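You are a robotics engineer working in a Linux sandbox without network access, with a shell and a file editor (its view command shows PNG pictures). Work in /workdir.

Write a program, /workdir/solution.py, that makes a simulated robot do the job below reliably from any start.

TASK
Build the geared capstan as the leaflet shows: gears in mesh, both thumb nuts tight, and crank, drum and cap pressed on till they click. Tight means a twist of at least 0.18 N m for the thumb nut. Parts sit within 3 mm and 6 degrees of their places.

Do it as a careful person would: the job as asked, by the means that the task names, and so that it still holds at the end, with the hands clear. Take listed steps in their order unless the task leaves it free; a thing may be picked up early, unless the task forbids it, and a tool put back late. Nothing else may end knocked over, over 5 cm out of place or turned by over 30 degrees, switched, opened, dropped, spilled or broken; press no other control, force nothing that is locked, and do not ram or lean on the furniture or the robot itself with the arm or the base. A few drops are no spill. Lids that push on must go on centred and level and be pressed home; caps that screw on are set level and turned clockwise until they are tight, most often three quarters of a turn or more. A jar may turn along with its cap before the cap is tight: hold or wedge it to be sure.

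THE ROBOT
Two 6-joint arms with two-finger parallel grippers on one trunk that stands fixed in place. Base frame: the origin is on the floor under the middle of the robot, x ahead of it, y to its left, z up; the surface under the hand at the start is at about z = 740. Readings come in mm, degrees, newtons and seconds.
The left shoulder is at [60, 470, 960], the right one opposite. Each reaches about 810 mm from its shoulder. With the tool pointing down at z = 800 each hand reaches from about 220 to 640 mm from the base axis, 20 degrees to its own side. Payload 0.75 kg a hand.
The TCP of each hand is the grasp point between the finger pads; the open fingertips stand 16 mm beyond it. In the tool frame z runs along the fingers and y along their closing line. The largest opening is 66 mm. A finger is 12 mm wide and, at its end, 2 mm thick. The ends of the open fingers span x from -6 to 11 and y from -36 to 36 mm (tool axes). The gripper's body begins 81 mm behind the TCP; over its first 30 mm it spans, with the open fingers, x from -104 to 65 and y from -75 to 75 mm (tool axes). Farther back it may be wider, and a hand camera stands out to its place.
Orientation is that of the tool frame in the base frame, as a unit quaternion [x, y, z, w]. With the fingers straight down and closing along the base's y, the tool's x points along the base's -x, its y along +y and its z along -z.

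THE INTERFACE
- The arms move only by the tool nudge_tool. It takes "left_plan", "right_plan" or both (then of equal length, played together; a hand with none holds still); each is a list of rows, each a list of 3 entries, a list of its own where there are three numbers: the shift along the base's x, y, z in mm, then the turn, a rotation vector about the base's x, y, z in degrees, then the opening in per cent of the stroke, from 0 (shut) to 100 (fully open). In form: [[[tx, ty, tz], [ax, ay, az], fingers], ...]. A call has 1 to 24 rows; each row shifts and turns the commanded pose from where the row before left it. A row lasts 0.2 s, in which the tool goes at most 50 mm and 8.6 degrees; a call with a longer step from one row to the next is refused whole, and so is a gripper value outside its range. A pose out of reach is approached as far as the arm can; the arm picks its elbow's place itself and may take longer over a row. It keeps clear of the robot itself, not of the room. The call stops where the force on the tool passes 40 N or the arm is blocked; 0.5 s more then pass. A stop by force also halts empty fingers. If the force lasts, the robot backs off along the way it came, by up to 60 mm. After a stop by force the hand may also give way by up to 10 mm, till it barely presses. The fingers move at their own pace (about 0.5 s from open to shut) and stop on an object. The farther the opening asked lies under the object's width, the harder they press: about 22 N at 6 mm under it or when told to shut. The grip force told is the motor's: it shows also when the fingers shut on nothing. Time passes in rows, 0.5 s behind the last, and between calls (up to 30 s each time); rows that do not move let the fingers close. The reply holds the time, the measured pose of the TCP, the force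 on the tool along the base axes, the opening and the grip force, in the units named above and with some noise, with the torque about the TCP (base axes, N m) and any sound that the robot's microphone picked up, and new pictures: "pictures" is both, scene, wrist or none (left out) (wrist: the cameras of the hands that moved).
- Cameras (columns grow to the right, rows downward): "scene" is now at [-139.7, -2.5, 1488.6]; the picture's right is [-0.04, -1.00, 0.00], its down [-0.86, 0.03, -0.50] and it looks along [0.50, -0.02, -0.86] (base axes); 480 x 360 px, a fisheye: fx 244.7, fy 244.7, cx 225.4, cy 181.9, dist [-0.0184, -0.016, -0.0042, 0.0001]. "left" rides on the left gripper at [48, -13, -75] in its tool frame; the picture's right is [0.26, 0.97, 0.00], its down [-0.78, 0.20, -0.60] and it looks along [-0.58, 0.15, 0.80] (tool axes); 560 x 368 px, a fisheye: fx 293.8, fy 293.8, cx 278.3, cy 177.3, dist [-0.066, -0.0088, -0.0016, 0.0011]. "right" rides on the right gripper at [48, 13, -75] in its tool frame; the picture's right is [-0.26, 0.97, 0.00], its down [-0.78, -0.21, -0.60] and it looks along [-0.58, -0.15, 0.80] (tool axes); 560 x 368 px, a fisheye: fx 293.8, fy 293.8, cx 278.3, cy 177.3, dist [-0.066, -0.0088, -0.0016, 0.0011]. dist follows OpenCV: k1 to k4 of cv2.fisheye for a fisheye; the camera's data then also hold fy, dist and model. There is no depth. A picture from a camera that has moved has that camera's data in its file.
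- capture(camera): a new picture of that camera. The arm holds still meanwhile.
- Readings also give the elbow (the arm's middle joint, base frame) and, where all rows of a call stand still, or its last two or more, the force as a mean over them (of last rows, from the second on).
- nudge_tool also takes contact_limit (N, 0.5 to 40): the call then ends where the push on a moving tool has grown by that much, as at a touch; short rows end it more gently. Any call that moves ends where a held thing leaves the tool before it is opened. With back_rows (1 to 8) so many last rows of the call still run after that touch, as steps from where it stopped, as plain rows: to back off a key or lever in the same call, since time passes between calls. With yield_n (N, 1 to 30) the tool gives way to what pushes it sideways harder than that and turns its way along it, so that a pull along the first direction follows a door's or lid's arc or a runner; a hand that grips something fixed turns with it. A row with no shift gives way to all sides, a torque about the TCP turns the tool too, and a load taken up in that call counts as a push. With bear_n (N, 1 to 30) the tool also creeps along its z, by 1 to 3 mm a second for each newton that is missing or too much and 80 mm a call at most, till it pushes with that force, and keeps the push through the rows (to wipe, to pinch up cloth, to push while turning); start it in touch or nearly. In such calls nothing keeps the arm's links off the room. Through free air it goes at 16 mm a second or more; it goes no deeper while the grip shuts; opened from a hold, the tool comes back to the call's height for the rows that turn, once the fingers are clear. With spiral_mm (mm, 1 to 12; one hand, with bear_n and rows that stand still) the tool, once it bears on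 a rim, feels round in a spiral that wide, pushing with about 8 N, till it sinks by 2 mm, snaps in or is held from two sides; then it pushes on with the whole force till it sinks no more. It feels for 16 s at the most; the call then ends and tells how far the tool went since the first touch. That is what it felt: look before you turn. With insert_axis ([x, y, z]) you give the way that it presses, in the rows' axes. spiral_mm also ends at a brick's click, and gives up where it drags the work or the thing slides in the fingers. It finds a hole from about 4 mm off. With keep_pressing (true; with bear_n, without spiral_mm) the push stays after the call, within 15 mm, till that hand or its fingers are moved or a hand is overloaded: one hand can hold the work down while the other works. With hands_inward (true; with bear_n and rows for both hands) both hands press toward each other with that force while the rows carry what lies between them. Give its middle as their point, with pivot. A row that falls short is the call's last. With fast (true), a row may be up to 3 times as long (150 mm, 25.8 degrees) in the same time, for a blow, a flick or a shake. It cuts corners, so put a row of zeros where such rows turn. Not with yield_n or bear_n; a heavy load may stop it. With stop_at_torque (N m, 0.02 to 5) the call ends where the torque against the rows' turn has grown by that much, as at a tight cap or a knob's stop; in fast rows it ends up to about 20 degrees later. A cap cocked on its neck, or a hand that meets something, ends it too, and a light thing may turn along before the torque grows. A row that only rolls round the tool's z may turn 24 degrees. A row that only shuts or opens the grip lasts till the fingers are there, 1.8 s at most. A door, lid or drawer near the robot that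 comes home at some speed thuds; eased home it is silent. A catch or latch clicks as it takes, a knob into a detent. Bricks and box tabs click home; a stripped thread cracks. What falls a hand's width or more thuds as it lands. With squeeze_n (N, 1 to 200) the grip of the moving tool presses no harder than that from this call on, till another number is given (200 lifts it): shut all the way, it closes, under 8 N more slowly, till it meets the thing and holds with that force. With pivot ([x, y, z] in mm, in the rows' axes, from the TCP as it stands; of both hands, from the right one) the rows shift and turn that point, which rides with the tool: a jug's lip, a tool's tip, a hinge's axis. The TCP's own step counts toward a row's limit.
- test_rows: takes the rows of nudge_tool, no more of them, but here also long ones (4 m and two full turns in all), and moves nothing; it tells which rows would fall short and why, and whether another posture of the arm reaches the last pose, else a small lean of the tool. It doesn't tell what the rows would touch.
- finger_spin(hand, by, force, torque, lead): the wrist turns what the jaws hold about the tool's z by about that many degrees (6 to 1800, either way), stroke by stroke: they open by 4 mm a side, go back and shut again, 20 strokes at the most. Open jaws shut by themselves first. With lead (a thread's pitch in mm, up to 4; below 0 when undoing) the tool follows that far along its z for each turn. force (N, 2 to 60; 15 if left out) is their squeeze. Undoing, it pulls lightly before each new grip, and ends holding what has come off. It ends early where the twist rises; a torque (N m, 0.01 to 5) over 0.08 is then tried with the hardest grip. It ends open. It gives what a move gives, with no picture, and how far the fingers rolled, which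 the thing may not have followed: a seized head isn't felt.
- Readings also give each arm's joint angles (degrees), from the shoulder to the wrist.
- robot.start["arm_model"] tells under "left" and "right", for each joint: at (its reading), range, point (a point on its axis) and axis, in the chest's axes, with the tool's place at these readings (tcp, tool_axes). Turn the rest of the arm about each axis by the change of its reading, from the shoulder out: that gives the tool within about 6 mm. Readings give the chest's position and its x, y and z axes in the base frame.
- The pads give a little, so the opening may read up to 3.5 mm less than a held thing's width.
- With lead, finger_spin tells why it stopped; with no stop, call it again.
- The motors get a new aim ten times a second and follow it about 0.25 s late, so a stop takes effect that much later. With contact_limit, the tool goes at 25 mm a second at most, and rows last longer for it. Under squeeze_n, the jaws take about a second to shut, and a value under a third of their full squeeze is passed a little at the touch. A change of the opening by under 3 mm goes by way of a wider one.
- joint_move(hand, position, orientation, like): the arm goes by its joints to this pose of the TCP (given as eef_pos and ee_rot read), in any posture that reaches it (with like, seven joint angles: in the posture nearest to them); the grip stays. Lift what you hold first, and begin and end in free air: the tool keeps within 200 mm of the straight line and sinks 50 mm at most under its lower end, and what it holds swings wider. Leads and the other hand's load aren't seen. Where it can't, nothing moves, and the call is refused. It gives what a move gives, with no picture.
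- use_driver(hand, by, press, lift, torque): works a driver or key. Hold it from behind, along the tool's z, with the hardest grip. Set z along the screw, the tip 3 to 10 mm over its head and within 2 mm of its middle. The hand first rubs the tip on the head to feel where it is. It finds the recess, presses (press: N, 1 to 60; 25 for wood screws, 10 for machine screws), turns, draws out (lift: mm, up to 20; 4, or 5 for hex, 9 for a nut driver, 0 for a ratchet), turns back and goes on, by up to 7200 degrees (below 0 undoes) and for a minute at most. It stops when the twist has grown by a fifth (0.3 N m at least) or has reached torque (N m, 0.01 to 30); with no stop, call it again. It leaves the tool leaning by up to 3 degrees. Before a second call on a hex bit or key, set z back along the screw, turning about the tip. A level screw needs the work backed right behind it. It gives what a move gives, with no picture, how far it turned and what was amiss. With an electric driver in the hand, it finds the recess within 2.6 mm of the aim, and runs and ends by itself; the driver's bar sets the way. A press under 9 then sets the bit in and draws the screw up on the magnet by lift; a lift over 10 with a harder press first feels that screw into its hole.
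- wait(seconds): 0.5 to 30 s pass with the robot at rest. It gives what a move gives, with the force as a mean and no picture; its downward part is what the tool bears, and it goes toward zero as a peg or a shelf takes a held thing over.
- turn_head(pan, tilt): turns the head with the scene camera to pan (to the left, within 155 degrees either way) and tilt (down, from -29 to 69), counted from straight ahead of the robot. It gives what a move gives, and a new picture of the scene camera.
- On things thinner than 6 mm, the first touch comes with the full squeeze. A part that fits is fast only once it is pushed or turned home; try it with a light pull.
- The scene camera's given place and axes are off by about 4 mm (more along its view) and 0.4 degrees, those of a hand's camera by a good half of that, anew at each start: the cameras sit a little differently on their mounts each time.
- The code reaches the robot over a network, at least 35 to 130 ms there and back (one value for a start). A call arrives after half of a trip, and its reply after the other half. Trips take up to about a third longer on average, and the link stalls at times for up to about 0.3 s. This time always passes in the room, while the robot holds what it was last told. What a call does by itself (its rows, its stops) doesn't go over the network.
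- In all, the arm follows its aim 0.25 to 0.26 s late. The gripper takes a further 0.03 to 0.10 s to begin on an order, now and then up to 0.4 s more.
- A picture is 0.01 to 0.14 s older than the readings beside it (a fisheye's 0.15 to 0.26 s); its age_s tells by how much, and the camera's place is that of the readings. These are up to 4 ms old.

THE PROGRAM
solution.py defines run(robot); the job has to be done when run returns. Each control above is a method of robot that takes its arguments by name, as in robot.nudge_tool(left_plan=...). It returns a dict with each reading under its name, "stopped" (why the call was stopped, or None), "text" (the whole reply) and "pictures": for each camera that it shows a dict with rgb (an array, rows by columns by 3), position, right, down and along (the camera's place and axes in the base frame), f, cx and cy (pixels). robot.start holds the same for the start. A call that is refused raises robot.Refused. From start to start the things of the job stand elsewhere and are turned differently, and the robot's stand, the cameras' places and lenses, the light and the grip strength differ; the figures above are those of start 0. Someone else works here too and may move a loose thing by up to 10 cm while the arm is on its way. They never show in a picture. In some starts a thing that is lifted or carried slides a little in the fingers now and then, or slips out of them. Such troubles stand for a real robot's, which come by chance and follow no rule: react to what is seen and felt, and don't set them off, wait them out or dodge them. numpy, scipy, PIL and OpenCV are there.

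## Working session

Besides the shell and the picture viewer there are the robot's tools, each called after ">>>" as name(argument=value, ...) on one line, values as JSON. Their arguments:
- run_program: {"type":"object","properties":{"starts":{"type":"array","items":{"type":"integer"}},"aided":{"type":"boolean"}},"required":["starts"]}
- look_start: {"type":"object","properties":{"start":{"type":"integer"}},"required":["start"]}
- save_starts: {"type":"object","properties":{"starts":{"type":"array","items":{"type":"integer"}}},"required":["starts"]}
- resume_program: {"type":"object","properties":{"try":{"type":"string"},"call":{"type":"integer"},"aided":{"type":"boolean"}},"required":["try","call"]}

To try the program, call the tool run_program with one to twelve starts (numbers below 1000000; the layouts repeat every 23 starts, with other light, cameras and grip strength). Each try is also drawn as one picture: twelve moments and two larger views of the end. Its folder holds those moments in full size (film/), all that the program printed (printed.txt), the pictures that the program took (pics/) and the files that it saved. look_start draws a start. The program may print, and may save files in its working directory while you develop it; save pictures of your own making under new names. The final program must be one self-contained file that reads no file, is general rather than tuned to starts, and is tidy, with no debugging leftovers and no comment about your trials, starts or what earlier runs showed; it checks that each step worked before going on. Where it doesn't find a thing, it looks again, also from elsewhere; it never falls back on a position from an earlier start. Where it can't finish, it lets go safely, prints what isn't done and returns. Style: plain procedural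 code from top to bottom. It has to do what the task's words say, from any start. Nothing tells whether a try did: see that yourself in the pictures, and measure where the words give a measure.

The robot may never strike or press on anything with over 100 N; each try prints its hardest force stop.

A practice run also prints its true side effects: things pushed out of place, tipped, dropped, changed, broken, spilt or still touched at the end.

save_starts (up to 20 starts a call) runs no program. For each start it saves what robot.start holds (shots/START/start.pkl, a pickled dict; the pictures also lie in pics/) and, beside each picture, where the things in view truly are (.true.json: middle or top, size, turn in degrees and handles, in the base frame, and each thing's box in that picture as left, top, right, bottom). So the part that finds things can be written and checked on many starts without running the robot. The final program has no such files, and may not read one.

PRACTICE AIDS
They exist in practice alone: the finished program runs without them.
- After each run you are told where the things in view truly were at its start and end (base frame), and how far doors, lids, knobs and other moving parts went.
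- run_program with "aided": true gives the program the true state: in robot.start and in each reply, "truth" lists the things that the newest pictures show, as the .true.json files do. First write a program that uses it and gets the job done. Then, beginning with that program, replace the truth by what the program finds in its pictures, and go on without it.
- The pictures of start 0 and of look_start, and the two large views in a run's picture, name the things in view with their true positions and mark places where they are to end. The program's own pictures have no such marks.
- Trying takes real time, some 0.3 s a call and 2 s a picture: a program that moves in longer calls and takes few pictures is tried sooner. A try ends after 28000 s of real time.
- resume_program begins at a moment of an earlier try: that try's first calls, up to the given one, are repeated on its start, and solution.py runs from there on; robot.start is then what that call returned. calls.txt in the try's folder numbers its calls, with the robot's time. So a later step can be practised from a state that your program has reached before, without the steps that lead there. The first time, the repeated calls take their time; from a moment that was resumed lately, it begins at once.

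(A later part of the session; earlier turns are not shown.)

```bash
cd /workdir; cat src/10_head.py src/20_arm.py src/30_shapes.py
```

```text
"""Builds the geared capstan from its loose parts, in the order of the leaflet.

The left arm builds; the right arm brings over what the left cannot reach.  Things are found and
measured by fitting their outlines to the hand cameras' pictures, and the same fits calibrate
the arms, whose readings are some degrees off.  Lengths are in mm and angles in radians; a pose
is a 4 x 4 matrix in the base frame, and a thing's origin is the middle of its foot.
"""
from itertools import product
from types import SimpleNamespace as Record

import cv2
import numpy as np
from scipy.optimize import least_squares
from scipy.spatial import cKDTree
from scipy.spatial.transform import Rotation

DEG = np.pi / 180
TABLE = 740.0
UP = np.array([0.0, 0.0, 1.0])
X_AXIS, Y_AXIS = np.eye(3)[:2]


class Trouble(Exception):
    """A step did not work out."""


def lost(part, reason):
    """Keeps only the place where a part was last known to be, and returns the trouble."""
    part.last_place, part.frame, part.seat = part.frame[:3, 3], None, None
    return Trouble(f"the {part.name} {reason}")


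# ---------------------------------------------------------------- geometry

def turn(vector):
    """The rotation matrix of a rotation vector."""
    return cv2.Rodrigues(np.asarray(vector, float))[0]


def turn_vector(matrix):
    return Rotation.from_matrix(matrix).as_rotvec()


def pose(position=(0, 0, 0), rotation=np.eye(3)):
    result = np.eye(4)
    result[:3, :3], result[:3, 3] = rotation, position
    return result


def on_table(x, y, yaw=0.0):
    return pose((x, y, TABLE), turn(yaw * UP))


def inverse(frame):
    return pose(-frame[:3, :3].T @ frame[:3, 3], frame[:3, :3].T)


def carry(frame, points):
    """Points given in a frame, in the frame's parent."""
    return np.asarray(points, float) @ frame[:3, :3].T + frame[:3, 3]


def nudged(frame, step):
    """The frame shifted by step[:3] and turned about its origin by step[3:]."""
    return pose(frame[:3, 3] + step[:3], turn(step[3:6]) @ frame[:3, :3])


def raised(frame, height):
    return pose(frame[:3, 3] + height * UP, frame[:3, :3])


def step_between(start, end):
    return np.r_[end[:3, 3] - start[:3, 3], turn_vector(end[:3, :3] @ start[:3, :3].T)]


def yaw_of(frame):
    return np.arctan2(frame[1, 0], frame[0, 0])


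def tilt_of(frame):
    return np.arccos(np.clip(frame[2, 2], -1, 1))


def wrapped(angle, period=2 * np.pi):
    return (angle + period / 2) % period - period / 2


def length(vectors):
    return np.linalg.norm(vectors, axis=-1)


def unit(vectors):
    return vectors / (length(vectors)[..., None] + 1e-12)


def outward(angles):
    """Level unit vectors at these angles."""
    angles = np.asarray(angles, float)
    return np.stack([np.cos(angles), np.sin(angles), np.zeros_like(angles)], -1)


def tool_axes(yaw, lean=0.0):
    """Fingers down, the camera behind them looking along yaw, the tips leaning ahead."""
    return turn(yaw * UP) @ turn((np.pi - lean) * Y_AXIS)


# ---------------------------------------------------------------- the arms

UPPER_ARM, FOREARM, HAND = 305.85, 300.0, 199.8
FULL_OPENING = 66.0
JOINT_LOW = np.array([-172, -85, -5, -60, -90, -170]) * DEG
JOINT_HIGH = np.array([172, 80.2, 160, 60, 122, 170]) * DEG
STIFFNESS = np.array([43, 265, 227, 10, 37, 10]) * 1000.0  # N mm for each radian of lag
# An arm's errors: six joint offsets, the sag of shoulder, elbow and wrist, a shift of its base.
ERROR_MEAN = np.r_[np.zeros(6), 0.7 * DEG, 0, 0, 0, 0, 0]
ERROR_SPREAD = np.r_[np.array([2, 2, 2, 3.5, 3, 3, 0.4, 0.5, 0.3]) * DEG, 5, 5, 6]


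def new_arm(name, start):
    side = 1 if name == "left" else -1
    model = start["arm_model"][name]
    camera_axes = np.array([[0.2561 * side, -0.776, -0.5764],
                            [0.9666, 0.2056 * side, 0.1526 * side],
                            [0.0, -0.5962, 0.8028]])
    arm = Record(name=name, side=side, error=ERROR_MEAN.copy(), held=None, grip=None,
                 shoulder=np.round(np.add(model["point"][1], start["chest position"]), -1),
                 mount=pose((47.8, -12.8 * side, -74.8),
                            Rotation.from_matrix(camera_axes).as_matrix()),
                 mounts=[], opening=FULL_OPENING)
    arm.mount_as_built = arm.mount
    read_arm(arm, start)
    arm.lag = 0.3 * droop(arm.joints)
    return arm


def read_arm(arm, reply):
    reading = pose(reply[arm.name + "_eef_pos"],
                   Rotation.from_quat(reply[arm.name + "_ee_rot"]).as_matrix())
    arm.joints = joints_for(arm, reading)
    arm.width = reply[arm.name + "_width"]
    if arm.held:
        arm.held.frame = true_tool(arm) @ arm.grip


def chain(arm, joints):
    """The tool's pose, and a point and the axis of each joint."""
    rotation, axes, frames = np.eye(3), [], []
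    for angle, axis in zip(joints, (UP, Y_AXIS, Y_AXIS, UP, Y_AXIS, UP)):
        axes.append(rotation @ axis)
        rotation = rotation @ turn(angle * axis)
        frames.append(rotation)
    elbow = arm.shoulder + UPPER_ARM * frames[1][:, 2]
    wrist = elbow + FOREARM * frames[2][:, 2]
    points = np.array([arm.shoulder, arm.shoulder, elbow, wrist, wrist, wrist])
    return pose(wrist + HAND * rotation[:, 2], rotation), points, np.array(axes)


def joints_for(arm, tool):
    """Joint angles, elbow up, for a tool pose; the arm is stretched if that is too far."""
    wrist = tool[:3, 3] - HAND * tool[:3, 2] - arm.shoulder
    cosine = (wrist @ wrist - UPPER_ARM ** 2 - FOREARM ** 2) / (2 * UPPER_ARM * FOREARM)
    bend = np.arccos(np.clip(cosine, -1, 1))
    waist = np.arctan2(wrist[1], wrist[0])
    lift = (np.arctan2(length(wrist[:2]), wrist[2])
            - np.arctan2(FOREARM * np.sin(bend), UPPER_ARM + FOREARM * cosine))
    rest = (turn(waist * UP) @ turn((lift + bend) * Y_AXIS)).T @ tool[:3, :3]
    twist = wrapped(np.arctan2(rest[1, 2], rest[0, 2]), np.pi)
    rest = turn(-twist * UP) @ rest
    return np.array([waist, lift, bend, twist, np.arctan2(rest[0, 2], rest[2, 2]),
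                     np.arctan2(rest[1, 0], rest[1, 1])])


def offset_terms(joints):
    """How each joint's true angle depends on the first nine errors."""
    upper = np.sin(joints[1])
    fore = np.sin(joints[1] + joints[2])
    hand = np.sin(joints[1] + joints[2] + joints[4])
    terms = np.eye(6, 9)
    terms[1, 6], terms[2, 7], terms[4, 8] = 0.7 * upper + 0.4 * fore, fore, hand
    return terms


def true_tool(arm, joints=None):
    """Where the tool truly is at these joint readings."""
    joints = arm.joints if joints is None else joints
    tool = chain(arm, joints + offset_terms(joints) @ arm.error[:9])[0]
    tool[:3, 3] += arm.error[9:]
    return tool


def readings_for(arm, tool):
    """The joint readings at which the tool truly has this pose."""
    joints = joints_for(arm, pose(tool[:3, 3] - arm.error[9:], tool[:3, :3]))
    return joints - offset_terms(joints - arm.error[:6]) @ arm.error[:9]


def reaches(arm, tool, least_bend=18 * DEG):
    joints = readings_for(arm, tool)
    return (np.all(joints > JOINT_LOW) and np.all(joints < JOINT_HIGH)
            and min(joints[2], joints[2] + arm.error[2]) > least_bend)


def joint_effects(points, axes, about):
    """Shift of a point on the tool, and the tool's turn, for each joint's turn."""
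    return np.vstack([np.cross(axes, about - points).T, axes.T])


def droop(joints):
    """How far gravity pulls each joint from its command."""
    upper, fore, hand = np.sin(np.cumsum(joints[[1, 2, 4]]))
    return np.array([0, 1.05 * upper + 0.6 * fore, 0.6 * fore, 0, 0.3 * hand, 0]) * DEG


def friction_band(joints):
    """How far each joint's command must lead before the joint follows."""
    return np.array([0.3, 0.32, 0.28, 0.16, 0.2, 0.36]) * DEG + np.abs(droop(joints)) / 3


# ---------------------------------------------------------------- motion

def call(job, control, **arguments):
    """Uses one of the robot's controls and takes in its readings."""
    try:
        reply = getattr(job.robot, control)(**arguments)
    except job.robot.Refused as refusal:
        raise Trouble(f"the robot refused {control}: {refusal}") from refusal
    if "clock" in reply:
        for arm in job.arms:
            read_arm(arm, reply)
    job.clicks += "snap" in reply["text"]
    job.log(control, arguments, reply)
    return reply


def row(arm, step=np.zeros(6)):
    return [step[:3].tolist(), (step[3:] / DEG).tolist(), 100 * arm.opening / FULL_OPENING]


def play(job, arm, rows, **options):
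    """Plays the rows, in as many calls as they need, up to a stop."""
    for first in range(0, len(rows), 24):
        reply = call(job, "nudge_tool", **{arm.name + "_plan": rows[first:first + 24]}, **options)
        if reply["stopped"]:
            break
    return reply


def steer(job, arm, path, touching=False, push=np.zeros(6), **options):
    """Moves through a list of joint readings, leading each joint by its friction and the push.

    The lag is how far the command is ahead of the joints.  In free air, most of what they miss
    is put down to the model and made up for from then on; in touch, it is what presses.
    """
    last, lag, rows = arm.joints, arm.lag, []
    command = chain(arm, last + lag - droop(last))[0]
    for joints in path:
        band = friction_band(joints)
        lag = np.clip(lag + (joints - last) * band / (0.03 * DEG), -band, band)
        lag = np.where(push > 0, band + push, lag)
        aim = chain(arm, joints + lag - droop(joints))[0]
        step = step_between(command, aim)
        share = max(length(step[:3]) / 45, length(step[3:]) / (8.4 * DEG))
        count = int(share / (3 if options.get("fast") else 1)) + 1
        rows += [row(arm, step / count)] * count
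        command, last = aim, joints
    reply = play(job, arm, rows, **options)
    arm.lag = lag + (last - arm.joints) * (1 if touching else 0.3)
    if reply["stopped"]:
        arm.lag = np.zeros(6)
    if arm.held and arm.width < GRIPS[arm.held.name][0] - 8:
        part, arm.held = arm.held, None
        raise lost(part, "has slipped out of the fingers")
    if reply["stopped"] and not touching:
        raise Trouble(f"the {arm.name} arm was stopped: {reply['stopped']}")
    return reply


def line(arm, start, end, stride):
    """Joint readings along a straight line between two true poses."""
    step = step_between(start, end)
    count = int(max(length(step[:3]) / stride, length(step[3:]) / (7.5 * DEG))) + 1
    return [readings_for(arm, nudged(start, step * (index + 1) / count)) for index in range(count)]


def move(job, arm, goal, stride=25, **options):
    return steer(job, arm, line(arm, true_tool(arm), goal, stride), **options)


def settle(job, arm, goal, point=(0, 0, 0), within=(1, 1, 0.9), tries=4):
    """Works a point of the tool to its place in the goal, within (aside, up, degrees)."""
    for _ in range(tries):
        tool = true_tool(arm)
        miss = np.r_[carry(goal, point) - carry(tool, point), step_between(tool, goal)[3:]]
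        if (length(miss[:2]) < within[0] and abs(miss[2]) < within[1]
                and length(miss[3:]) < within[2] * DEG):
            return True
        _, points, axes = chain(arm, arm.joints + arm.error[:6])
        effects = joint_effects(points, axes, carry(tool, point))
        weights = np.r_[np.array([1, 1, 0.5]) / 0.3, np.full(3, 2 / (within[2] * DEG))]
        step = np.linalg.solve(effects, miss)
        free = np.abs(step) > np.r_[0.02, 0.02, 0.04, np.full(3, 0.4 * within[2])] * DEG
        step = np.zeros(6)
        step[free] = np.linalg.lstsq(effects[:, free] * weights[:, None], miss * weights)[0]
        steer(job, arm, [arm.joints + step])
    return False


def bear(job, arm, goal, force, aside=(0, 0), rock=0.0, twist=0.0):
    """Presses down at a pose by shoulder and elbow alone, which keeps the hand upright.

    The wrist shifts the fingertips aside, and rocks and twists them so that nothing sticks.
    """
    tool, points, axes = chain(arm, arm.joints + arm.error[:6])
    effects = joint_effects(points, axes, carry(tool, [0, 0, 25]))
    joints = readings_for(arm, goal)
    joints[3:5] += np.linalg.solve(effects[:2, 3:5], aside)
    phases = np.linspace(0, 2 * np.pi, 11 if rock or twist else 3)[1:]
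    path = np.tile(joints, (len(phases), 1))
    path[:, 4] += rock / length(effects[:2, 4]) * np.sin(2 * phases)
    path[:, 5] += twist * np.sin(phases)
    push = -force * effects[2] / STIFFNESS * [0, 1, 1, 0, 0, 0]
    return steer(job, arm, path, touching=True, push=push)


def set_opening(job, arm, opening, **options):
    arm.opening = float(np.clip(opening, 0, FULL_OPENING))
    return play(job, arm, [row(arm)] * 2, **options)



# ---------------------------------------------------------------- shapes

def solid(rings, rim=False, boxy=False):
    """A solid from its level outlines, foot first; with rim, its top stands out from its side.

    Its columns (middle, half sides, rounding, top) stand for it when clearance is reckoned.
    """
    fine, columns = [rings[0]], []
    for low, high in zip(rings, rings[1:]):
        count = int(np.ceil((high[0, 2] - low[0, 2]) / 1.5))
        fine += list(np.linspace(low, high, max(count, 1) + 1)[1:])
        both = np.vstack([low, high])[:, :2]
        half = np.ptp(both, axis=0) / 2
        if count:
            columns.append([*(both.min(axis=0) + half), *(half * boxy), half.max() * (not boxy),
                            high[0, 2]])
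    rings = np.array(fine)
    ahead = np.roll(rings, -1, axis=1)
    return Record(rings=rings, ahead=ahead, middles=(rings[:-1] + ahead[1:]) / 2, rim=rim,
                  normals=np.cross(ahead[1:] - rings[:-1], rings[1:] - ahead[:-1]), columns=columns)


def turned(*profile, at=(0, 0), rim=False):
    """A round solid from (radius, height) or, for a gear's rim, (radius, height, teeth)."""
    toothed = any(len(level) > 2 for level in profile)
    sides = 192 if toothed else 48 if profile[0][0] > 5 else 24
    angles = np.arange(sides) * 2 * np.pi / sides
    rings = []
    for radius, height, *teeth in profile:
        cut = np.zeros(sides)
        if teeth:
            pitch = 2 * np.pi / teeth[0]
            cut = np.interp(np.abs(wrapped(angles, pitch)) / pitch, *TOOTH)
        rings.append(outward(angles) * (radius - cut)[:, None] + [*at, height])
    return solid(rings, rim)


def hole(radius, height, y=0):
    return turned((radius, height), at=(0, y), rim=True)


def block(*profile, slant=0, rim=False):
    """A solid from rectangles (half x, half y, height), which may move along x with height."""
    corners = np.array([[1, -1, 0], [1, 1, 0], [-1, 1, 0], [-1, -1, 0], [1, -1, 0]])
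    square = np.vstack([np.linspace(start, end, count, endpoint=False)
                        for start, end, count in zip(corners, corners[1:], (80, 24, 80, 24))])
    return solid([square * [half_x, half_y, 0] + [slant * height, 0, height]
                  for half_x, half_y, height in profile], rim, True)


def silhouette(shape, eye):
    """Middles and vectors of the edges that part a shape's front from its back."""
    middles, vectors = [], []
    for piece in shape:
        facing = (np.sum((eye - piece.middles) * piece.normals, axis=-1) > 0).astype(int)
        top = np.full(piece.rings.shape[1], int(eye[2] > piece.rings[-1, 0, 2]))
        level = np.diff(np.vstack([0 * top, facing, top]), axis=0)
        if piece.rim:
            level[-1] = top
        upright = np.roll(facing, 1, axis=1) - facing
        for sense, start, end in ((level, piece.rings, piece.ahead),
                                  (upright, piece.rings[:-1], piece.rings[1:])):
            edge = sense != 0
            middles.append((start[edge] + end[edge]) / 2)
            vectors.append((end[edge] - start[edge]) * sense[edge][:, None])
    return np.vstack(middles), np.vstack(vectors)


TOOTH = (0.1, 0.3), (0, 4.1)
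PLATE_TOP = 12.0
PINS = {100: 69.5, 54: 47.3, 18: 52.3, -18: 52.3, -54: 47.3, -100: 69.5}
WHEEL = (25.6, 0, 24), (25.6, 8.5, 24)
DOUBLE_GEAR = [turned(*WHEEL, (13.6, 8.5, 12), (13.6, 20.5, 12)), hole(2.95, 20.5)]
SHAPES = {
    "bedplate": [block((42, 120, 3.4), (42, 120, 10.2), (40.2, 118.2, PLATE_TOP))] + [
        turned((2.85, PLATE_TOP), (2.85, top - 1), (2.2, top), at=(0, y))
        for y, top in PINS.items()],
    "leaflet": [block(*((97 - 0.362 * z, 210, z) for z in np.linspace(0, 265, 14)), slant=0.14)],
    "short spacer": [turned((7.4, 0), (7.4, 11), rim=True), hole(2.95, 11)],
    "long spacer": [turned((7.4, 0), (7.4, 22), rim=True), hole(2.95, 22)],
    "pinion": [turned((13.6, 0, 12), (13.6, 8.7, 12), (7.8, 8.7), (7.8, 43.5), (3.8, 43.5),
                      (3.8, 51.8), (2.8, 52.8))],
    "blue gear": DOUBLE_GEAR,
    "yellow gear": DOUBLE_GEAR,
    "output gear": [turned(*WHEEL, (7.8, 8.5), (7.8, 21.3), (3.8, 21.3), (3.8, 29.8), (2.8, 30.8))],
    "pillar": [turned((7.8, 0), (7.8, 33.7)), hole(2.95, 33.7)],
    "bridge bar": [block((15, 116, 0), (15, 116, 8.8), rim=True)] + [
        hole(8.6 if abs(y) == 54 else 3.55, 8.8, y) for y in PINS],
    "thumb nut": [turned((12.5, 0), (13, 1), (13, 13.8)), hole(3.1, 13.8)],
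    "crank": [turned((19.8, 0), (19.8, 11.4)),
              turned((4, 11.4), (5.7, 26.4), (3.7, 29), at=(12.8, 0))],
    "drum": [turned((18.9, 0), (18.9, 9), (11.3, 14), (11.3, 25), (16.85, 29.7), (16.85, 38),
                    (2.95, 38), (2.95, 45), (2.2, 46))],
    "cap": [turned((11, 0), (11, 10), (10.2, 11.6), (7.8, 13.9), (4.4, 15.3), (1, 15.8))],
}
```

```bash
cd /workdir; cat src/40_sight.py src/42_colour.py src/45_travel.py src/47_scene.py
```

```text
# ---------------------------------------------------------------- pictures

# A finger in the tool frame, y counted from its pad: convex pieces, and edges that stand out.
FINGER = [np.array(corners) for corners in (
    [[7, 0, 16], [-1.7, 0, 16], [8.2, 2.3, 16], [-1.7, 2.3, 16], [20.3, 28.3, -44.3],
     [8, 2, -39.3], [-26, 6.9, -51.3], [-26, 28, -51.3], [17, 5, -49.3]],
    [[x, y, z] for y in (8.4, 23) for x, z in ((24.8, -61.7), (29.6, -59.7), (31.6, -54.9),
                                                (29.6, -50.1), (24.8, -48.1), (8, -44.3))],
    [[-26, 6.9, -51.3], [-26, 28, -51.3], [26.2, 8.4, -59.3], [26.2, 23, -59.3],
     [26.2, 8.4, -84], [26.2, 23, -84], [-26, 26.7, -74.3], [-26, 23, -74.3]])]
FINGER_EDGES = [((6.37, 0.27, 16.15), (-1.73, 0.18, 16.0), 0.2, 0.8),
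                ((-1.73, 0.18, 16.0), (-26.04, 6.93, -51.3), 0.05, 0.8),
                ((20.26, 28.27, -44.3), (8.2, 2.29, 15.7), 0.5, 0.9)]


def new_view(picture, frame):
    """A picture from a camera with this pose; blind marks the pixels that show nothing."""
    image = cv2.GaussianBlur(picture["rgb"].astype(np.float32), (0, 0), 0.7)
    middle = np.array([picture["cx"], picture["cy"]])
    rows, columns = np.indices(image.shape[:2])
    blind = np.hypot(columns - middle[0], rows - middle[1]) > 0.95 * picture["f"]
    blind[:3] = blind[-3:] = blind[:, :3] = blind[:, -3:] = True
    return Record(image=image, frame=frame, focal=picture["f"], middle=middle, blind=blind,
                  bending=np.r_[picture["dist"][::-1], 1])


def hand_view(arm, picture):
    view = new_view(picture, true_tool(arm) @ arm.mount)
    view.arm, view.joints, view.rim = arm, arm.joints, view.blind
    view.gap = max(arm.width, 0)
    mask_fingers(view)
    return view


def mask_fingers(view):
    mask = np.zeros(view.rim.shape, np.uint8)
    for piece, side in product(FINGER, (-1, 1)):
        points = carry(inverse(view.arm.mount), (piece + [0, view.gap / 2, 0]) * [1, side, 1])
        points[:, 2] = np.maximum(points[:, 2], 0.5)
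        flat = (points[:, :2] / points[:, 2:]).astype(np.float32)
        hull = points[cv2.convexHull(flat, returnPoints=False)[:, 0]]
        border = np.linspace(hull, np.roll(hull, -1, axis=0), 8, endpoint=False, axis=1)
        fill(mask, through_lens(view, border.reshape(-1, 3)), 1)
    view.blind = view.rim | (cv2.dilate(mask, np.ones((7, 7), np.uint8)) > 0)


def through_lens(view, points):
    off_axis = np.hypot(points[..., 0], points[..., 1]) + 1e-9
    angle = np.arctan2(off_axis, points[..., 2])
    bent = np.polyval(view.bending, np.minimum(angle, 1.3) ** 2) * angle
    return points[..., :2] * (view.focal * bent / off_axis)[..., None] + view.middle


def project(view, points):
    return through_lens(view, (points - view.frame[:3, 3]) @ view.frame[:3, :3])


def at_height(view, pixels, height):
    """Where the rays of these pixels meet a level plane; far off if they do not."""
    flat = (np.asarray(pixels, float) - view.middle) / view.focal
    angle = bent = length(flat)
    for _ in range(6):
        angle = bent / np.polyval(view.bending, np.minimum(angle, 1.3) ** 2)
    rays = np.concatenate([unit(flat) * np.sin(angle)[..., None], np.cos(angle)[..., None]], -1)
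    rays = rays @ view.frame[:3, :3].T
    eye = view.frame[:3, 3]
    return eye + rays * ((height - eye[2]) / np.minimum(rays[..., 2:], -1e-3))


def fill(canvas, pixels, value):
    cv2.fillPoly(canvas, [np.round(pixels * 8).astype(np.int32)], value, cv2.LINE_8, 3)


def pick(layer, pixels):
    """A layer's values at the nearest pixels."""
    columns, rows = np.moveaxis(np.round(pixels).astype(int), -1, 0)
    return layer[np.clip(rows, 0, layer.shape[0] - 1), np.clip(columns, 0, layer.shape[1] - 1)]


def height_map(view, things):
    """For each pixel, the height at which its ray first meets one of the things."""
    rings = []
    for thing in things:
        for piece in SHAPES[thing.name]:
            points = carry(thing.frame, piece.rings)
            rings += zip(points[..., 2].mean(axis=1), project(view, points))
    heights = np.full(view.blind.shape, -np.inf, np.float32)
    for height, pixels in sorted(rings, key=lambda ring: ring[0]):
        if height < view.frame[2, 3]:
            fill(heights, pixels, height)
    return heights


def edge_pixels(view, points, vectors):
    """Pixels, outward normals and lengths of edges in the picture."""
    pixels = project(view, points)
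    along = (project(view, points + 0.1 * vectors) - pixels) * 10
    return pixels, unit(along[:, ::-1] * [-1, 1]), length(along)


def seen_from(view, frame):
    return Record(**{**vars(view), "frame": frame})


def outline(view, thing, cover=None):
    """The thing's edges that show, in its own frame; cover is the height map of the others."""
    local = seen_from(view, inverse(thing.frame) @ view.frame)
    points, vectors = silhouette(SHAPES[thing.name], local.frame[:3, 3])
    pixels, normals, lengths = edge_pixels(local, points, vectors)
    own = height_map(local, [Record(name=thing.name, frame=pose())])
    shows = (lengths > 0.05) & (pick(own, pixels + 2 * normals) < points[:, 2] + 0.5)
    if cover is not None:
        shows &= (np.maximum(pick(cover, pixels + 2 * normals), pick(cover, pixels - 2 * normals))
                  < carry(thing.frame, points)[:, 2] + 1.5)
    return points[shows], vectors[shows]


def finger_outline(gap):
    points, vectors = [], []
    for (start, end, first, last), side in product(FINGER_EDGES, (-1, 1)):
        start, end = (np.array([start, end]) + [0, gap / 2, 0]) * [1, side, 1]
        count = int(length(end - start) * (last - first) / 1.5)
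        points.append(start + np.linspace(first, last, count)[:, None] * (end - start))
        vectors.append(np.tile(1.5 * side * unit(end - start), (count, 1)))
    return np.vstack(points), np.vstack(vectors)


# ---------------------------------------------------------------- fitting outlines

def find_edges(view, pixels, normals, window, contrast=None):
    """How far along each normal the clearest edge lies, and how clear it is from 0 to 1."""
    steps = np.arange(-window - 1.5, window + 1.6, 0.5)
    colours = 0
    for aside in (-0.7, 0.7):
        start = pixels + aside * normals[:, ::-1] * [-1, 1]
        where = (start[:, None] + normals[:, None] * steps[:, None]).astype(np.float32)
        colours = colours + cv2.remap(view.image, where, None, cv2.INTER_LINEAR,
                                      borderMode=cv2.BORDER_REPLICATE) / 2
    slopes = (colours[:, 4:] - colours[:, :-4]) / 2
    slopes = length(slopes) if contrast is None else slopes @ contrast
    before, here, after = slopes[:, :-2], slopes[:, 1:-1], slopes[:, 2:]
    offsets = steps[3:-3] + 0.25 * (before - after) / np.minimum(before - 2 * here + after, -1e-6)
    clearness = np.clip(1 - 4 / np.maximum(here, 1e-6), 0, 1) * (here >= np.maximum(before, after))
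    best = np.arange(len(pixels)), np.argmax(clearness * here / (1 + (steps[3:-3] / window) ** 2), 1)
    return np.where(clearness[best] > 0, offsets[best], 0), clearness[best]


def pixel_effects(view, points, normals, origin):
    """How each edge moves along its normal as the thing shifts, and turns about the origin."""
    pixels = project(view, points)
    shifts = np.stack([np.sum((project(view, points + 0.01 * axis) - pixels) * normals, 1) * 100
                       for axis in np.eye(3)], 1)
    return np.hstack([shifts, np.cross(points - origin, shifts)])


def fit_edges(view, frame, edges_at, expected, covariance, windows, blind, contrast=None):
    """Draws a frame's edges onto those of the picture, with a prior about the expected frame.

    A seventh unknown is how much the picture swells the outline.  The result tells the frame,
    the share of the edges in sight that was found, their length, and the picture's evidence.
    """
    prior = np.diag(np.r_[np.zeros(6), 1 / 0.25 ** 2])
    prior[:6, :6] = np.linalg.inv(covariance)
    swell = 0.0
    for window in windows:
        points, vectors = edges_at(frame)
        pixels, normals, lengths = edge_pixels(view, carry(frame, points), vectors @ frame[:3, :3].T)
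        free = ~(pick(blind, pixels + 2 * normals) | pick(blind, pixels - 2 * normals))
        if free.sum() < 6:
            return Record(frame=frame, found=0.0, extent=0.0)
        points, pixels, normals, lengths = points[free], pixels[free], normals[free], lengths[free]
        offsets, clearness = find_edges(view, pixels, normals, window, contrast)
        seen = pixels + offsets[:, None] * normals
        worth = clearness * ~pick(blind, seen) * np.minimum(lengths, 6) / 6 / 0.35 ** 2
        for tolerance in np.maximum(np.array([0.5, 0.3, 0.2, 0.2]) * window, 0.5):
            placed = carry(frame, points)
            misses = np.sum((seen - project(view, placed)) * normals, 1) - swell
            effects = np.c_[pixel_effects(view, placed, normals, frame[:3, 3]), np.ones(len(seen))]
            weighted = effects.T * worth / (1 + (misses / tolerance) ** 2) ** 2
            evidence, pull = weighted @ effects, weighted @ misses
            step = np.linalg.solve(evidence + prior,
                                   pull - prior @ np.r_[step_between(expected, frame), swell])
            frame, swell = nudged(frame, step), swell + step[6]
    hits = (np.abs(misses) < 0.9) & (clearness > 0.2)
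    return Record(frame=frame, found=np.average(hits, weights=lengths), extent=lengths.sum(),
                  evidence=evidence[:6, :6], swell=swell, misses=misses, seen=seen, hits=hits)


def edge_layers(view, blur):
    """For eight directions, how much each pixel looks like an edge with that normal."""
    image = cv2.GaussianBlur(view.image, (0, 0), blur)
    right, down = (cv2.Sobel(image, cv2.CV_32F, *order, scale=(1 + blur) / 12)
                   for order in ((1, 0), (0, 1)))
    whole = np.sum(right ** 2 + down ** 2, -1)
    layers = []
    for across, up, _ in outward(np.arange(8) * np.pi / 8):
        part = np.sum((float(across) * right + float(up) * down) ** 2, -1)
        layers.append((part / (whole + 1e-3)) ** 3 * part / (part + 60))
    layers = np.stack(layers, -1)
    layers[view.blind] = 0.25
    return layers


def level_shifts(reach, stride):
    ticks = np.arange(-(reach // stride), reach // stride + 1) * stride
    return np.array([(x, y, 0) for x in ticks for y in ticks if np.hypot(x, y) <= reach])


def search(view, thing, layers, reach, stride, turns=(0,), cover=None):
    """The score and pose of the thing, shifted and turned so that it meets the most edges."""
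    shifts, best = level_shifts(reach, stride), (-1, thing.frame)
    for angle in turns:
        frame = nudged(thing.frame, np.r_[0, 0, 0, angle * UP])
        points, vectors = outline(view, Record(name=thing.name, frame=frame), cover)
        if len(points) < 6:
            continue
        points = carry(frame, points)
        _, normals, lengths = edge_pixels(view, points, vectors @ frame[:3, :3].T)
        chosen = np.searchsorted(np.cumsum(lengths), np.linspace(0, lengths.sum(), 82)[1:-1])
        heading = np.round(np.arctan2(*normals[chosen].T[::-1]) * 8 / np.pi).astype(int) % 8
        values = pick(layers, project(view, points[chosen] + shifts[:, None]))
        scores = values[:, np.arange(len(chosen)), heading].mean(axis=1)
        if scores.max() > best[0]:
            best = scores.max(), nudged(frame, np.r_[shifts[scores.argmax()], 0, 0, 0])
    return best


# ---------------------------------------------------------------- colours

HIDDEN, WOOD, DARK, PALE, BLUE, GREEN, YELLOW, ORANGE, RED = range(9)
# Hues against the wood: the colour, its range of angles and its least strength.
HUES = [(BLUE, 100, 170, 0.5), (GREEN, 170, 230, 0.3), (YELLOW, 230, 293, 0.25),
        (ORANGE, 293, 335, 0.35), (RED, 335, 390, 0.35)]


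def rays_on_table(view):
    rows, columns = np.indices(view.blind.shape)
    return at_height(view, np.stack([columns, rows], -1), TABLE)


def tints(image):
    """Brightness, redness and blueness, as logarithms."""
    red, green, blue = np.moveaxis(np.log(image + 6), -1, 0)
    return np.stack([(red + green + blue) / 3, red - green, blue - green], -1)


def against_wood(view, table):
    """Each pixel's tints less those of the wood around it."""
    tint = tints(view.image)
    off = tint - np.median(tint[table], axis=0)
    wood = table & (length(off[..., 1:]) < 0.1) & (off[..., 0] > -0.9)
    for blur in (0.035 * view.focal, 0.018 * view.focal):
        small = cv2.resize(np.dstack([tint, np.ones(wood.shape)]) * wood[..., None], None,
                           fx=0.25, fy=0.25, interpolation=cv2.INTER_AREA)
        small = cv2.GaussianBlur(small, (0, 0), blur) + cv2.GaussianBlur(small, (0, 0), 6 * blur) / 100
        sums = cv2.resize(small, wood.shape[::-1])
        off = tint - sums[..., :3] / (sums[..., 3:] + 1e-9)
        wood = table & (length(off[..., 1:]) < 0.08) & (np.abs(off[..., 0]) < 0.3)
    return off


def colours_of(view, table):
    """Sorts the pixels that show the table, or a thing before it, by colour."""
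    if table.sum() < 500:
        return np.full(table.shape, HIDDEN)
    light, red, blue = np.moveaxis(against_wood(view, table), -1, 0)
    colours = np.where((blue - red > 0.14) | (light > 0.28), PALE, WOOD)
    colours[light < -0.7] = DARK
    hue, strength = (np.arctan2(blue, red) / DEG - 30) % 360 + 30, np.hypot(red, blue)
    for colour, low, high, least in HUES:
        colours[(hue > low) & (hue <= high) & (strength > least)] = colour
    return np.where(table, colours, HIDDEN)


def grown(mask, steps):
    """A mask made wider by so many pixels, or narrower if that is below zero."""
    disc = cv2.getStructuringElement(cv2.MORPH_ELLIPSE, (2 * abs(steps) + 1,) * 2)
    return (cv2.dilate if steps > 0 else cv2.erode)(mask.astype(np.uint8), disc) > 0


def patches(mask, least):
    """The rows and columns of each connected patch of at least so many pixels."""
    count, numbers, stats, _ = cv2.connectedComponentsWithStats(mask.astype(np.uint8))
    return [np.nonzero(numbers == number) for number in range(1, count)
            if stats[number, cv2.CC_STAT_AREA] >= least]


# ---------------------------------------------------------------- keeping clear

# The hand behind its fingers, as boxes in the left tool's frame: rail, cameras and wrist.
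HAND_BOXES = [((-30, -76, -112), (30, 76, -80)), ((-105, -27, -145), (-30, 27, -92)),
              ((30, -28, -102), (66, 2, -73)), ((-34, -34, -230), (34, 34, -112))]
BODY_POINTS = np.array([point for low, high in HAND_BOXES for point in product(*(
    np.linspace(a, b, int((b - a) / step) + 2) for a, b, step in zip(low, high, (16, 16, 40))))])
FINGER_POINTS = np.vstack([np.linspace(FINGER[0][a], FINGER[0][b], 12) for a, b in
                           ((0, 8), (1, 6), (2, 4), (3, 7), (2, 7), (4, 7))] + FINGER[1:])
STAND = (30, 0, 1, 0, 150, 570, 8, 841)  # the slab that carries the arms, as a column


def hand_points(arm, opening, holding=True):
    """Points all over the hand and what it holds, in the tool frame."""
    finger = FINGER_POINTS + [0, opening / 2, 0]
    points = [finger, finger * [1, -1, 1], BODY_POINTS * [1, arm.side, 1]]
    if arm.held and holding:
        points.append(carry(arm.grip, skin(arm.held)))
    return np.vstack(points)


def skin(thing):
    """Points around a thing, in its own frame."""
    rings = SHAPES[thing.name][0].rings
    return rings[::6, ::max(rings.shape[1] // 50, 2)].reshape(-1, 3)


def columns_of(thing):
    """A thing's columns: middle, heading, half sides, rounding and top."""
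    columns = []
    for piece in SHAPES[thing.name]:
        for x, y, *size, top in piece.columns:
            middle = carry(thing.frame, [x, y, top])
            columns.append((*middle[:2], *unit(thing.frame[:2, 0]), *size, middle[2]))
    return columns


def obstacles(job, *except_for):
    """The columns of all that stands about."""
    tops = cv2.dilate(job.clutter, np.ones((2, 2)), anchor=(0, 0))[::2, ::2]
    columns = [STAND] + [(x + CELL / 2, y + CELL / 2, 1, 0, CELL, CELL, 1, TABLE + top)
                         for (x, y, _), top in zip(GRID[::2, ::2][tops > 0], tops[tops > 0])]
    carried = [arm.held for arm in job.arms]
    for thing in job.things:
        if thing.frame is not None and all(thing is not other for other in (*except_for, *carried)):
            columns += columns_of(thing)
    columns = np.array(columns)
    for thing in except_for:
        columns = columns[length(columns[:, :2] - thing.frame[:2, 3]) > 1]
    return columns


def clearance(points, columns, most=30):
    """The least distance from the points to the columns."""
    low, high = points.min(axis=0), points.max(axis=0)
    gaps = length(np.maximum(np.maximum(low[:2] - columns[:, :2], columns[:, :2] - high[:2]), 0))
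    near = np.maximum(gaps - length(columns[:, 4:6]) - columns[:, 6], low[2] - columns[:, 7]) < most
    x, y, cosine, sine, half_x, half_y, rounding, top = columns[near].T[..., None]
    x, y = points[:, 0] - x, points[:, 1] - y
    aside = np.hypot(np.maximum(np.abs(cosine * x + sine * y) - half_x, 0),
                     np.maximum(np.abs(cosine * y - sine * x) - half_y, 0)) - rounding
    return np.maximum(aside, points[:, 2] - top).min(initial=most)


def drawn_in(arm, tool, height, distance):
    """The pose at another height, this much nearer to the shoulder, or more to be in reach."""
    inward = unit(np.r_[arm.shoulder[:2] - tool[:2, 3], 0])
    for shift in np.arange(distance, distance + 200, 8):
        result = pose(np.r_[tool[:2, 3], height] + shift * inward, tool[:3, :3])
        if reaches(arm, result):
            break
    return result


def travel(job, arm, goal):
    """Takes the tool up, across and down to a true pose, on the lowest way that is clear."""
    start, columns = true_tool(arm), obstacles(job)
    points = hand_points(arm, max(arm.width, arm.opening))
    ends = [clearance(carry(tool, points), columns) for tool in (start, goal)]
    ways = []
    for distance, rise in product((0, 70, 140), (110, 150, 200, 260, 320)):
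        height = max(TABLE + rise, min(start[2, 3], goal[2, 3]))
        up, over = (drawn_in(arm, tool, max(height, tool[2, 3]), distance) for tool in (start, goal))
        first, last = readings_for(arm, up), readings_for(arm, over)
        count = int(np.max(np.abs(last - first) / [4, 4, 6, 6, 6, 7.5]) / DEG) + 1
        legs = (line(arm, start, up, 25), list(np.linspace(first, last, count + 1)[1:]),
                line(arm, over, goal, 25))
        needs = min(ends[0] - 3, 15), min(min(ends) + 10, 22), min(ends[1] - 3, 15)
        spare = min(clearance(carry(true_tool(arm, joints), points), columns) - need
                    for leg, need in zip(legs, needs) for joints in leg)
        ways.append((spare, sum(legs, [])))
        if spare >= 0:
            break
    spare, path = max(ways, key=lambda way: way[0])
    if spare < -8:
        raise Trouble(f"the {arm.name} arm finds no clear way")
    steer(job, arm, path)


def rest_pose(arm):
    """A pose on the hand's own side, out of the other's way and of the head camera's view."""
    return pose(arm.shoulder + [210, -30 * arm.side, 70], tool_axes(0))


def park(job, arm):
    if length(step_between(true_tool(arm), rest_pose(arm))[:3]) > 40:
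        travel(job, arm, rest_pose(arm))


# ---------------------------------------------------------------- the table, from the head

CELL = 5
GRID = np.stack(np.meshgrid(np.arange(100, 950, CELL), np.arange(-700, 800, CELL), TABLE,
                            indexing="ij"), -1)[:, :, 0]


def cells_of(spots):
    """Columns and rows on the grid."""
    return ((spots - GRID[0, 0]) / CELL)[..., 1::-1]


def find_oblong(filled, name):
    """The pose at which a flat thing best covers filled cells (1) amid bare ones (-1)."""
    half_x, half_y = SHAPES[name][0].columns[0][2:4]
    offsets = np.moveaxis(np.indices((61, 61)) - 30, 0, -1) * CELL
    best = -np.inf, None
    for yaw in np.arange(-90, 90, 3) * DEG:
        beyond = np.max(np.abs(offsets @ turn(yaw * UP)[:2, :2]) - [half_x, half_y], -1)
        inside, around = beyond < 0, (beyond > 6) & (beyond < 22)
        scores = cv2.filter2D(filled.astype(np.float32), -1,
                              inside / inside.sum() - around / around.sum()) / 2
        if scores.max() > best[0]:
            best = scores.max(), on_table(*GRID.reshape(-1, 3)[scores.argmax(), :2], yaw)
    return best


def head_view(job, pan, tilt):
    picture = call(job, "turn_head", pan=pan, tilt=tilt)["pictures"]["scene"]
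    axes = np.transpose([picture[axis] for axis in ("right", "down", "along")])
    return new_view(picture, pose(picture["position"], Rotation.from_matrix(axes).as_matrix()))


def best_stretch(gains):
    """The slice of a list that has the greatest sum."""
    sums = np.r_[0, np.cumsum(gains)]
    end = np.argmax(sums - np.minimum.accumulate(sums))
    return slice(np.argmin(sums[:end + 1]), end)


def table_cells(view):
    """The cells of the table top: the rectangle that is mostly wood."""
    tint = tints(cv2.remap(view.image, project(view, GRID).astype(np.float32), None,
                           cv2.INTER_LINEAR))
    ahead = (np.abs(GRID[..., 0] - 450) < 150) & (np.abs(GRID[..., 1]) < 400)
    off = cv2.GaussianBlur(tint, (0, 0), 1) - np.median(tint[ahead], axis=0)
    wood = (length(off[..., 1:]) < 0.09) & (off[..., 0] > -0.5)
    table = np.zeros(wood.shape, bool)
    table[best_stretch(wood[:, ahead.any(axis=0)].mean(axis=1) - 0.15),
          best_stretch(wood[ahead.any(axis=1)].mean(axis=0) - 0.25)] = True
    return grown(table, 2)


HEAD_DOUBT = (6, 6, 0.1), (0.01, 0.01, 3)


def spot_plate(job):
    """Finds the table and the bedplate on it with the head's camera, and returns its view."""
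    for pan, tilt in ((8, 55), (20, 62), (-5, 48)):
        view = head_view(job, pan, tilt)
        job.table = table_cells(view)
        view.colours = colours_of(view, ~view.blind & pick(job.table, cells_of(rays_on_table(view))))
        seen = pick(view.colours, project(view, GRID + 8 * UP))
        score, frame = find_oblong(np.isin(seen, (DARK, PALE, BLUE)) * 1.0 - (seen == WOOD), "bedplate")
        job.note("scene", score, frame[:2, 3], yaw_of(frame) / DEG)
        if score > 0.65:
            put_plate(job, fit_thing(view, Record(name="bedplate", frame=frame), spread(*HEAD_DOUBT),
                                     (3, 2), contrast=PLATE_CONTRAST).frame)
            return view
    raise Trouble("the bedplate is not to be seen")


def read_scene(job):
    """Finds the bedplate, the leaflet that stands behind it and what else is on the table."""
    view = job.overview = spot_plate(job)
    leaflet = job.leaflet
    leaflet.frame = job.plate.frame @ pose((280, 0, 0))
    leaflet.frame = search(view, leaflet, edge_layers(view, 1.5), 150, 6,
                           np.arange(-12, 13, 3) * DEG)[1]
    leaflet.frame = fit_thing(view, leaflet, spread(*HEAD_DOUBT), (4, 2.5)).frame
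    map_clutter(job, [view], job.table)
```

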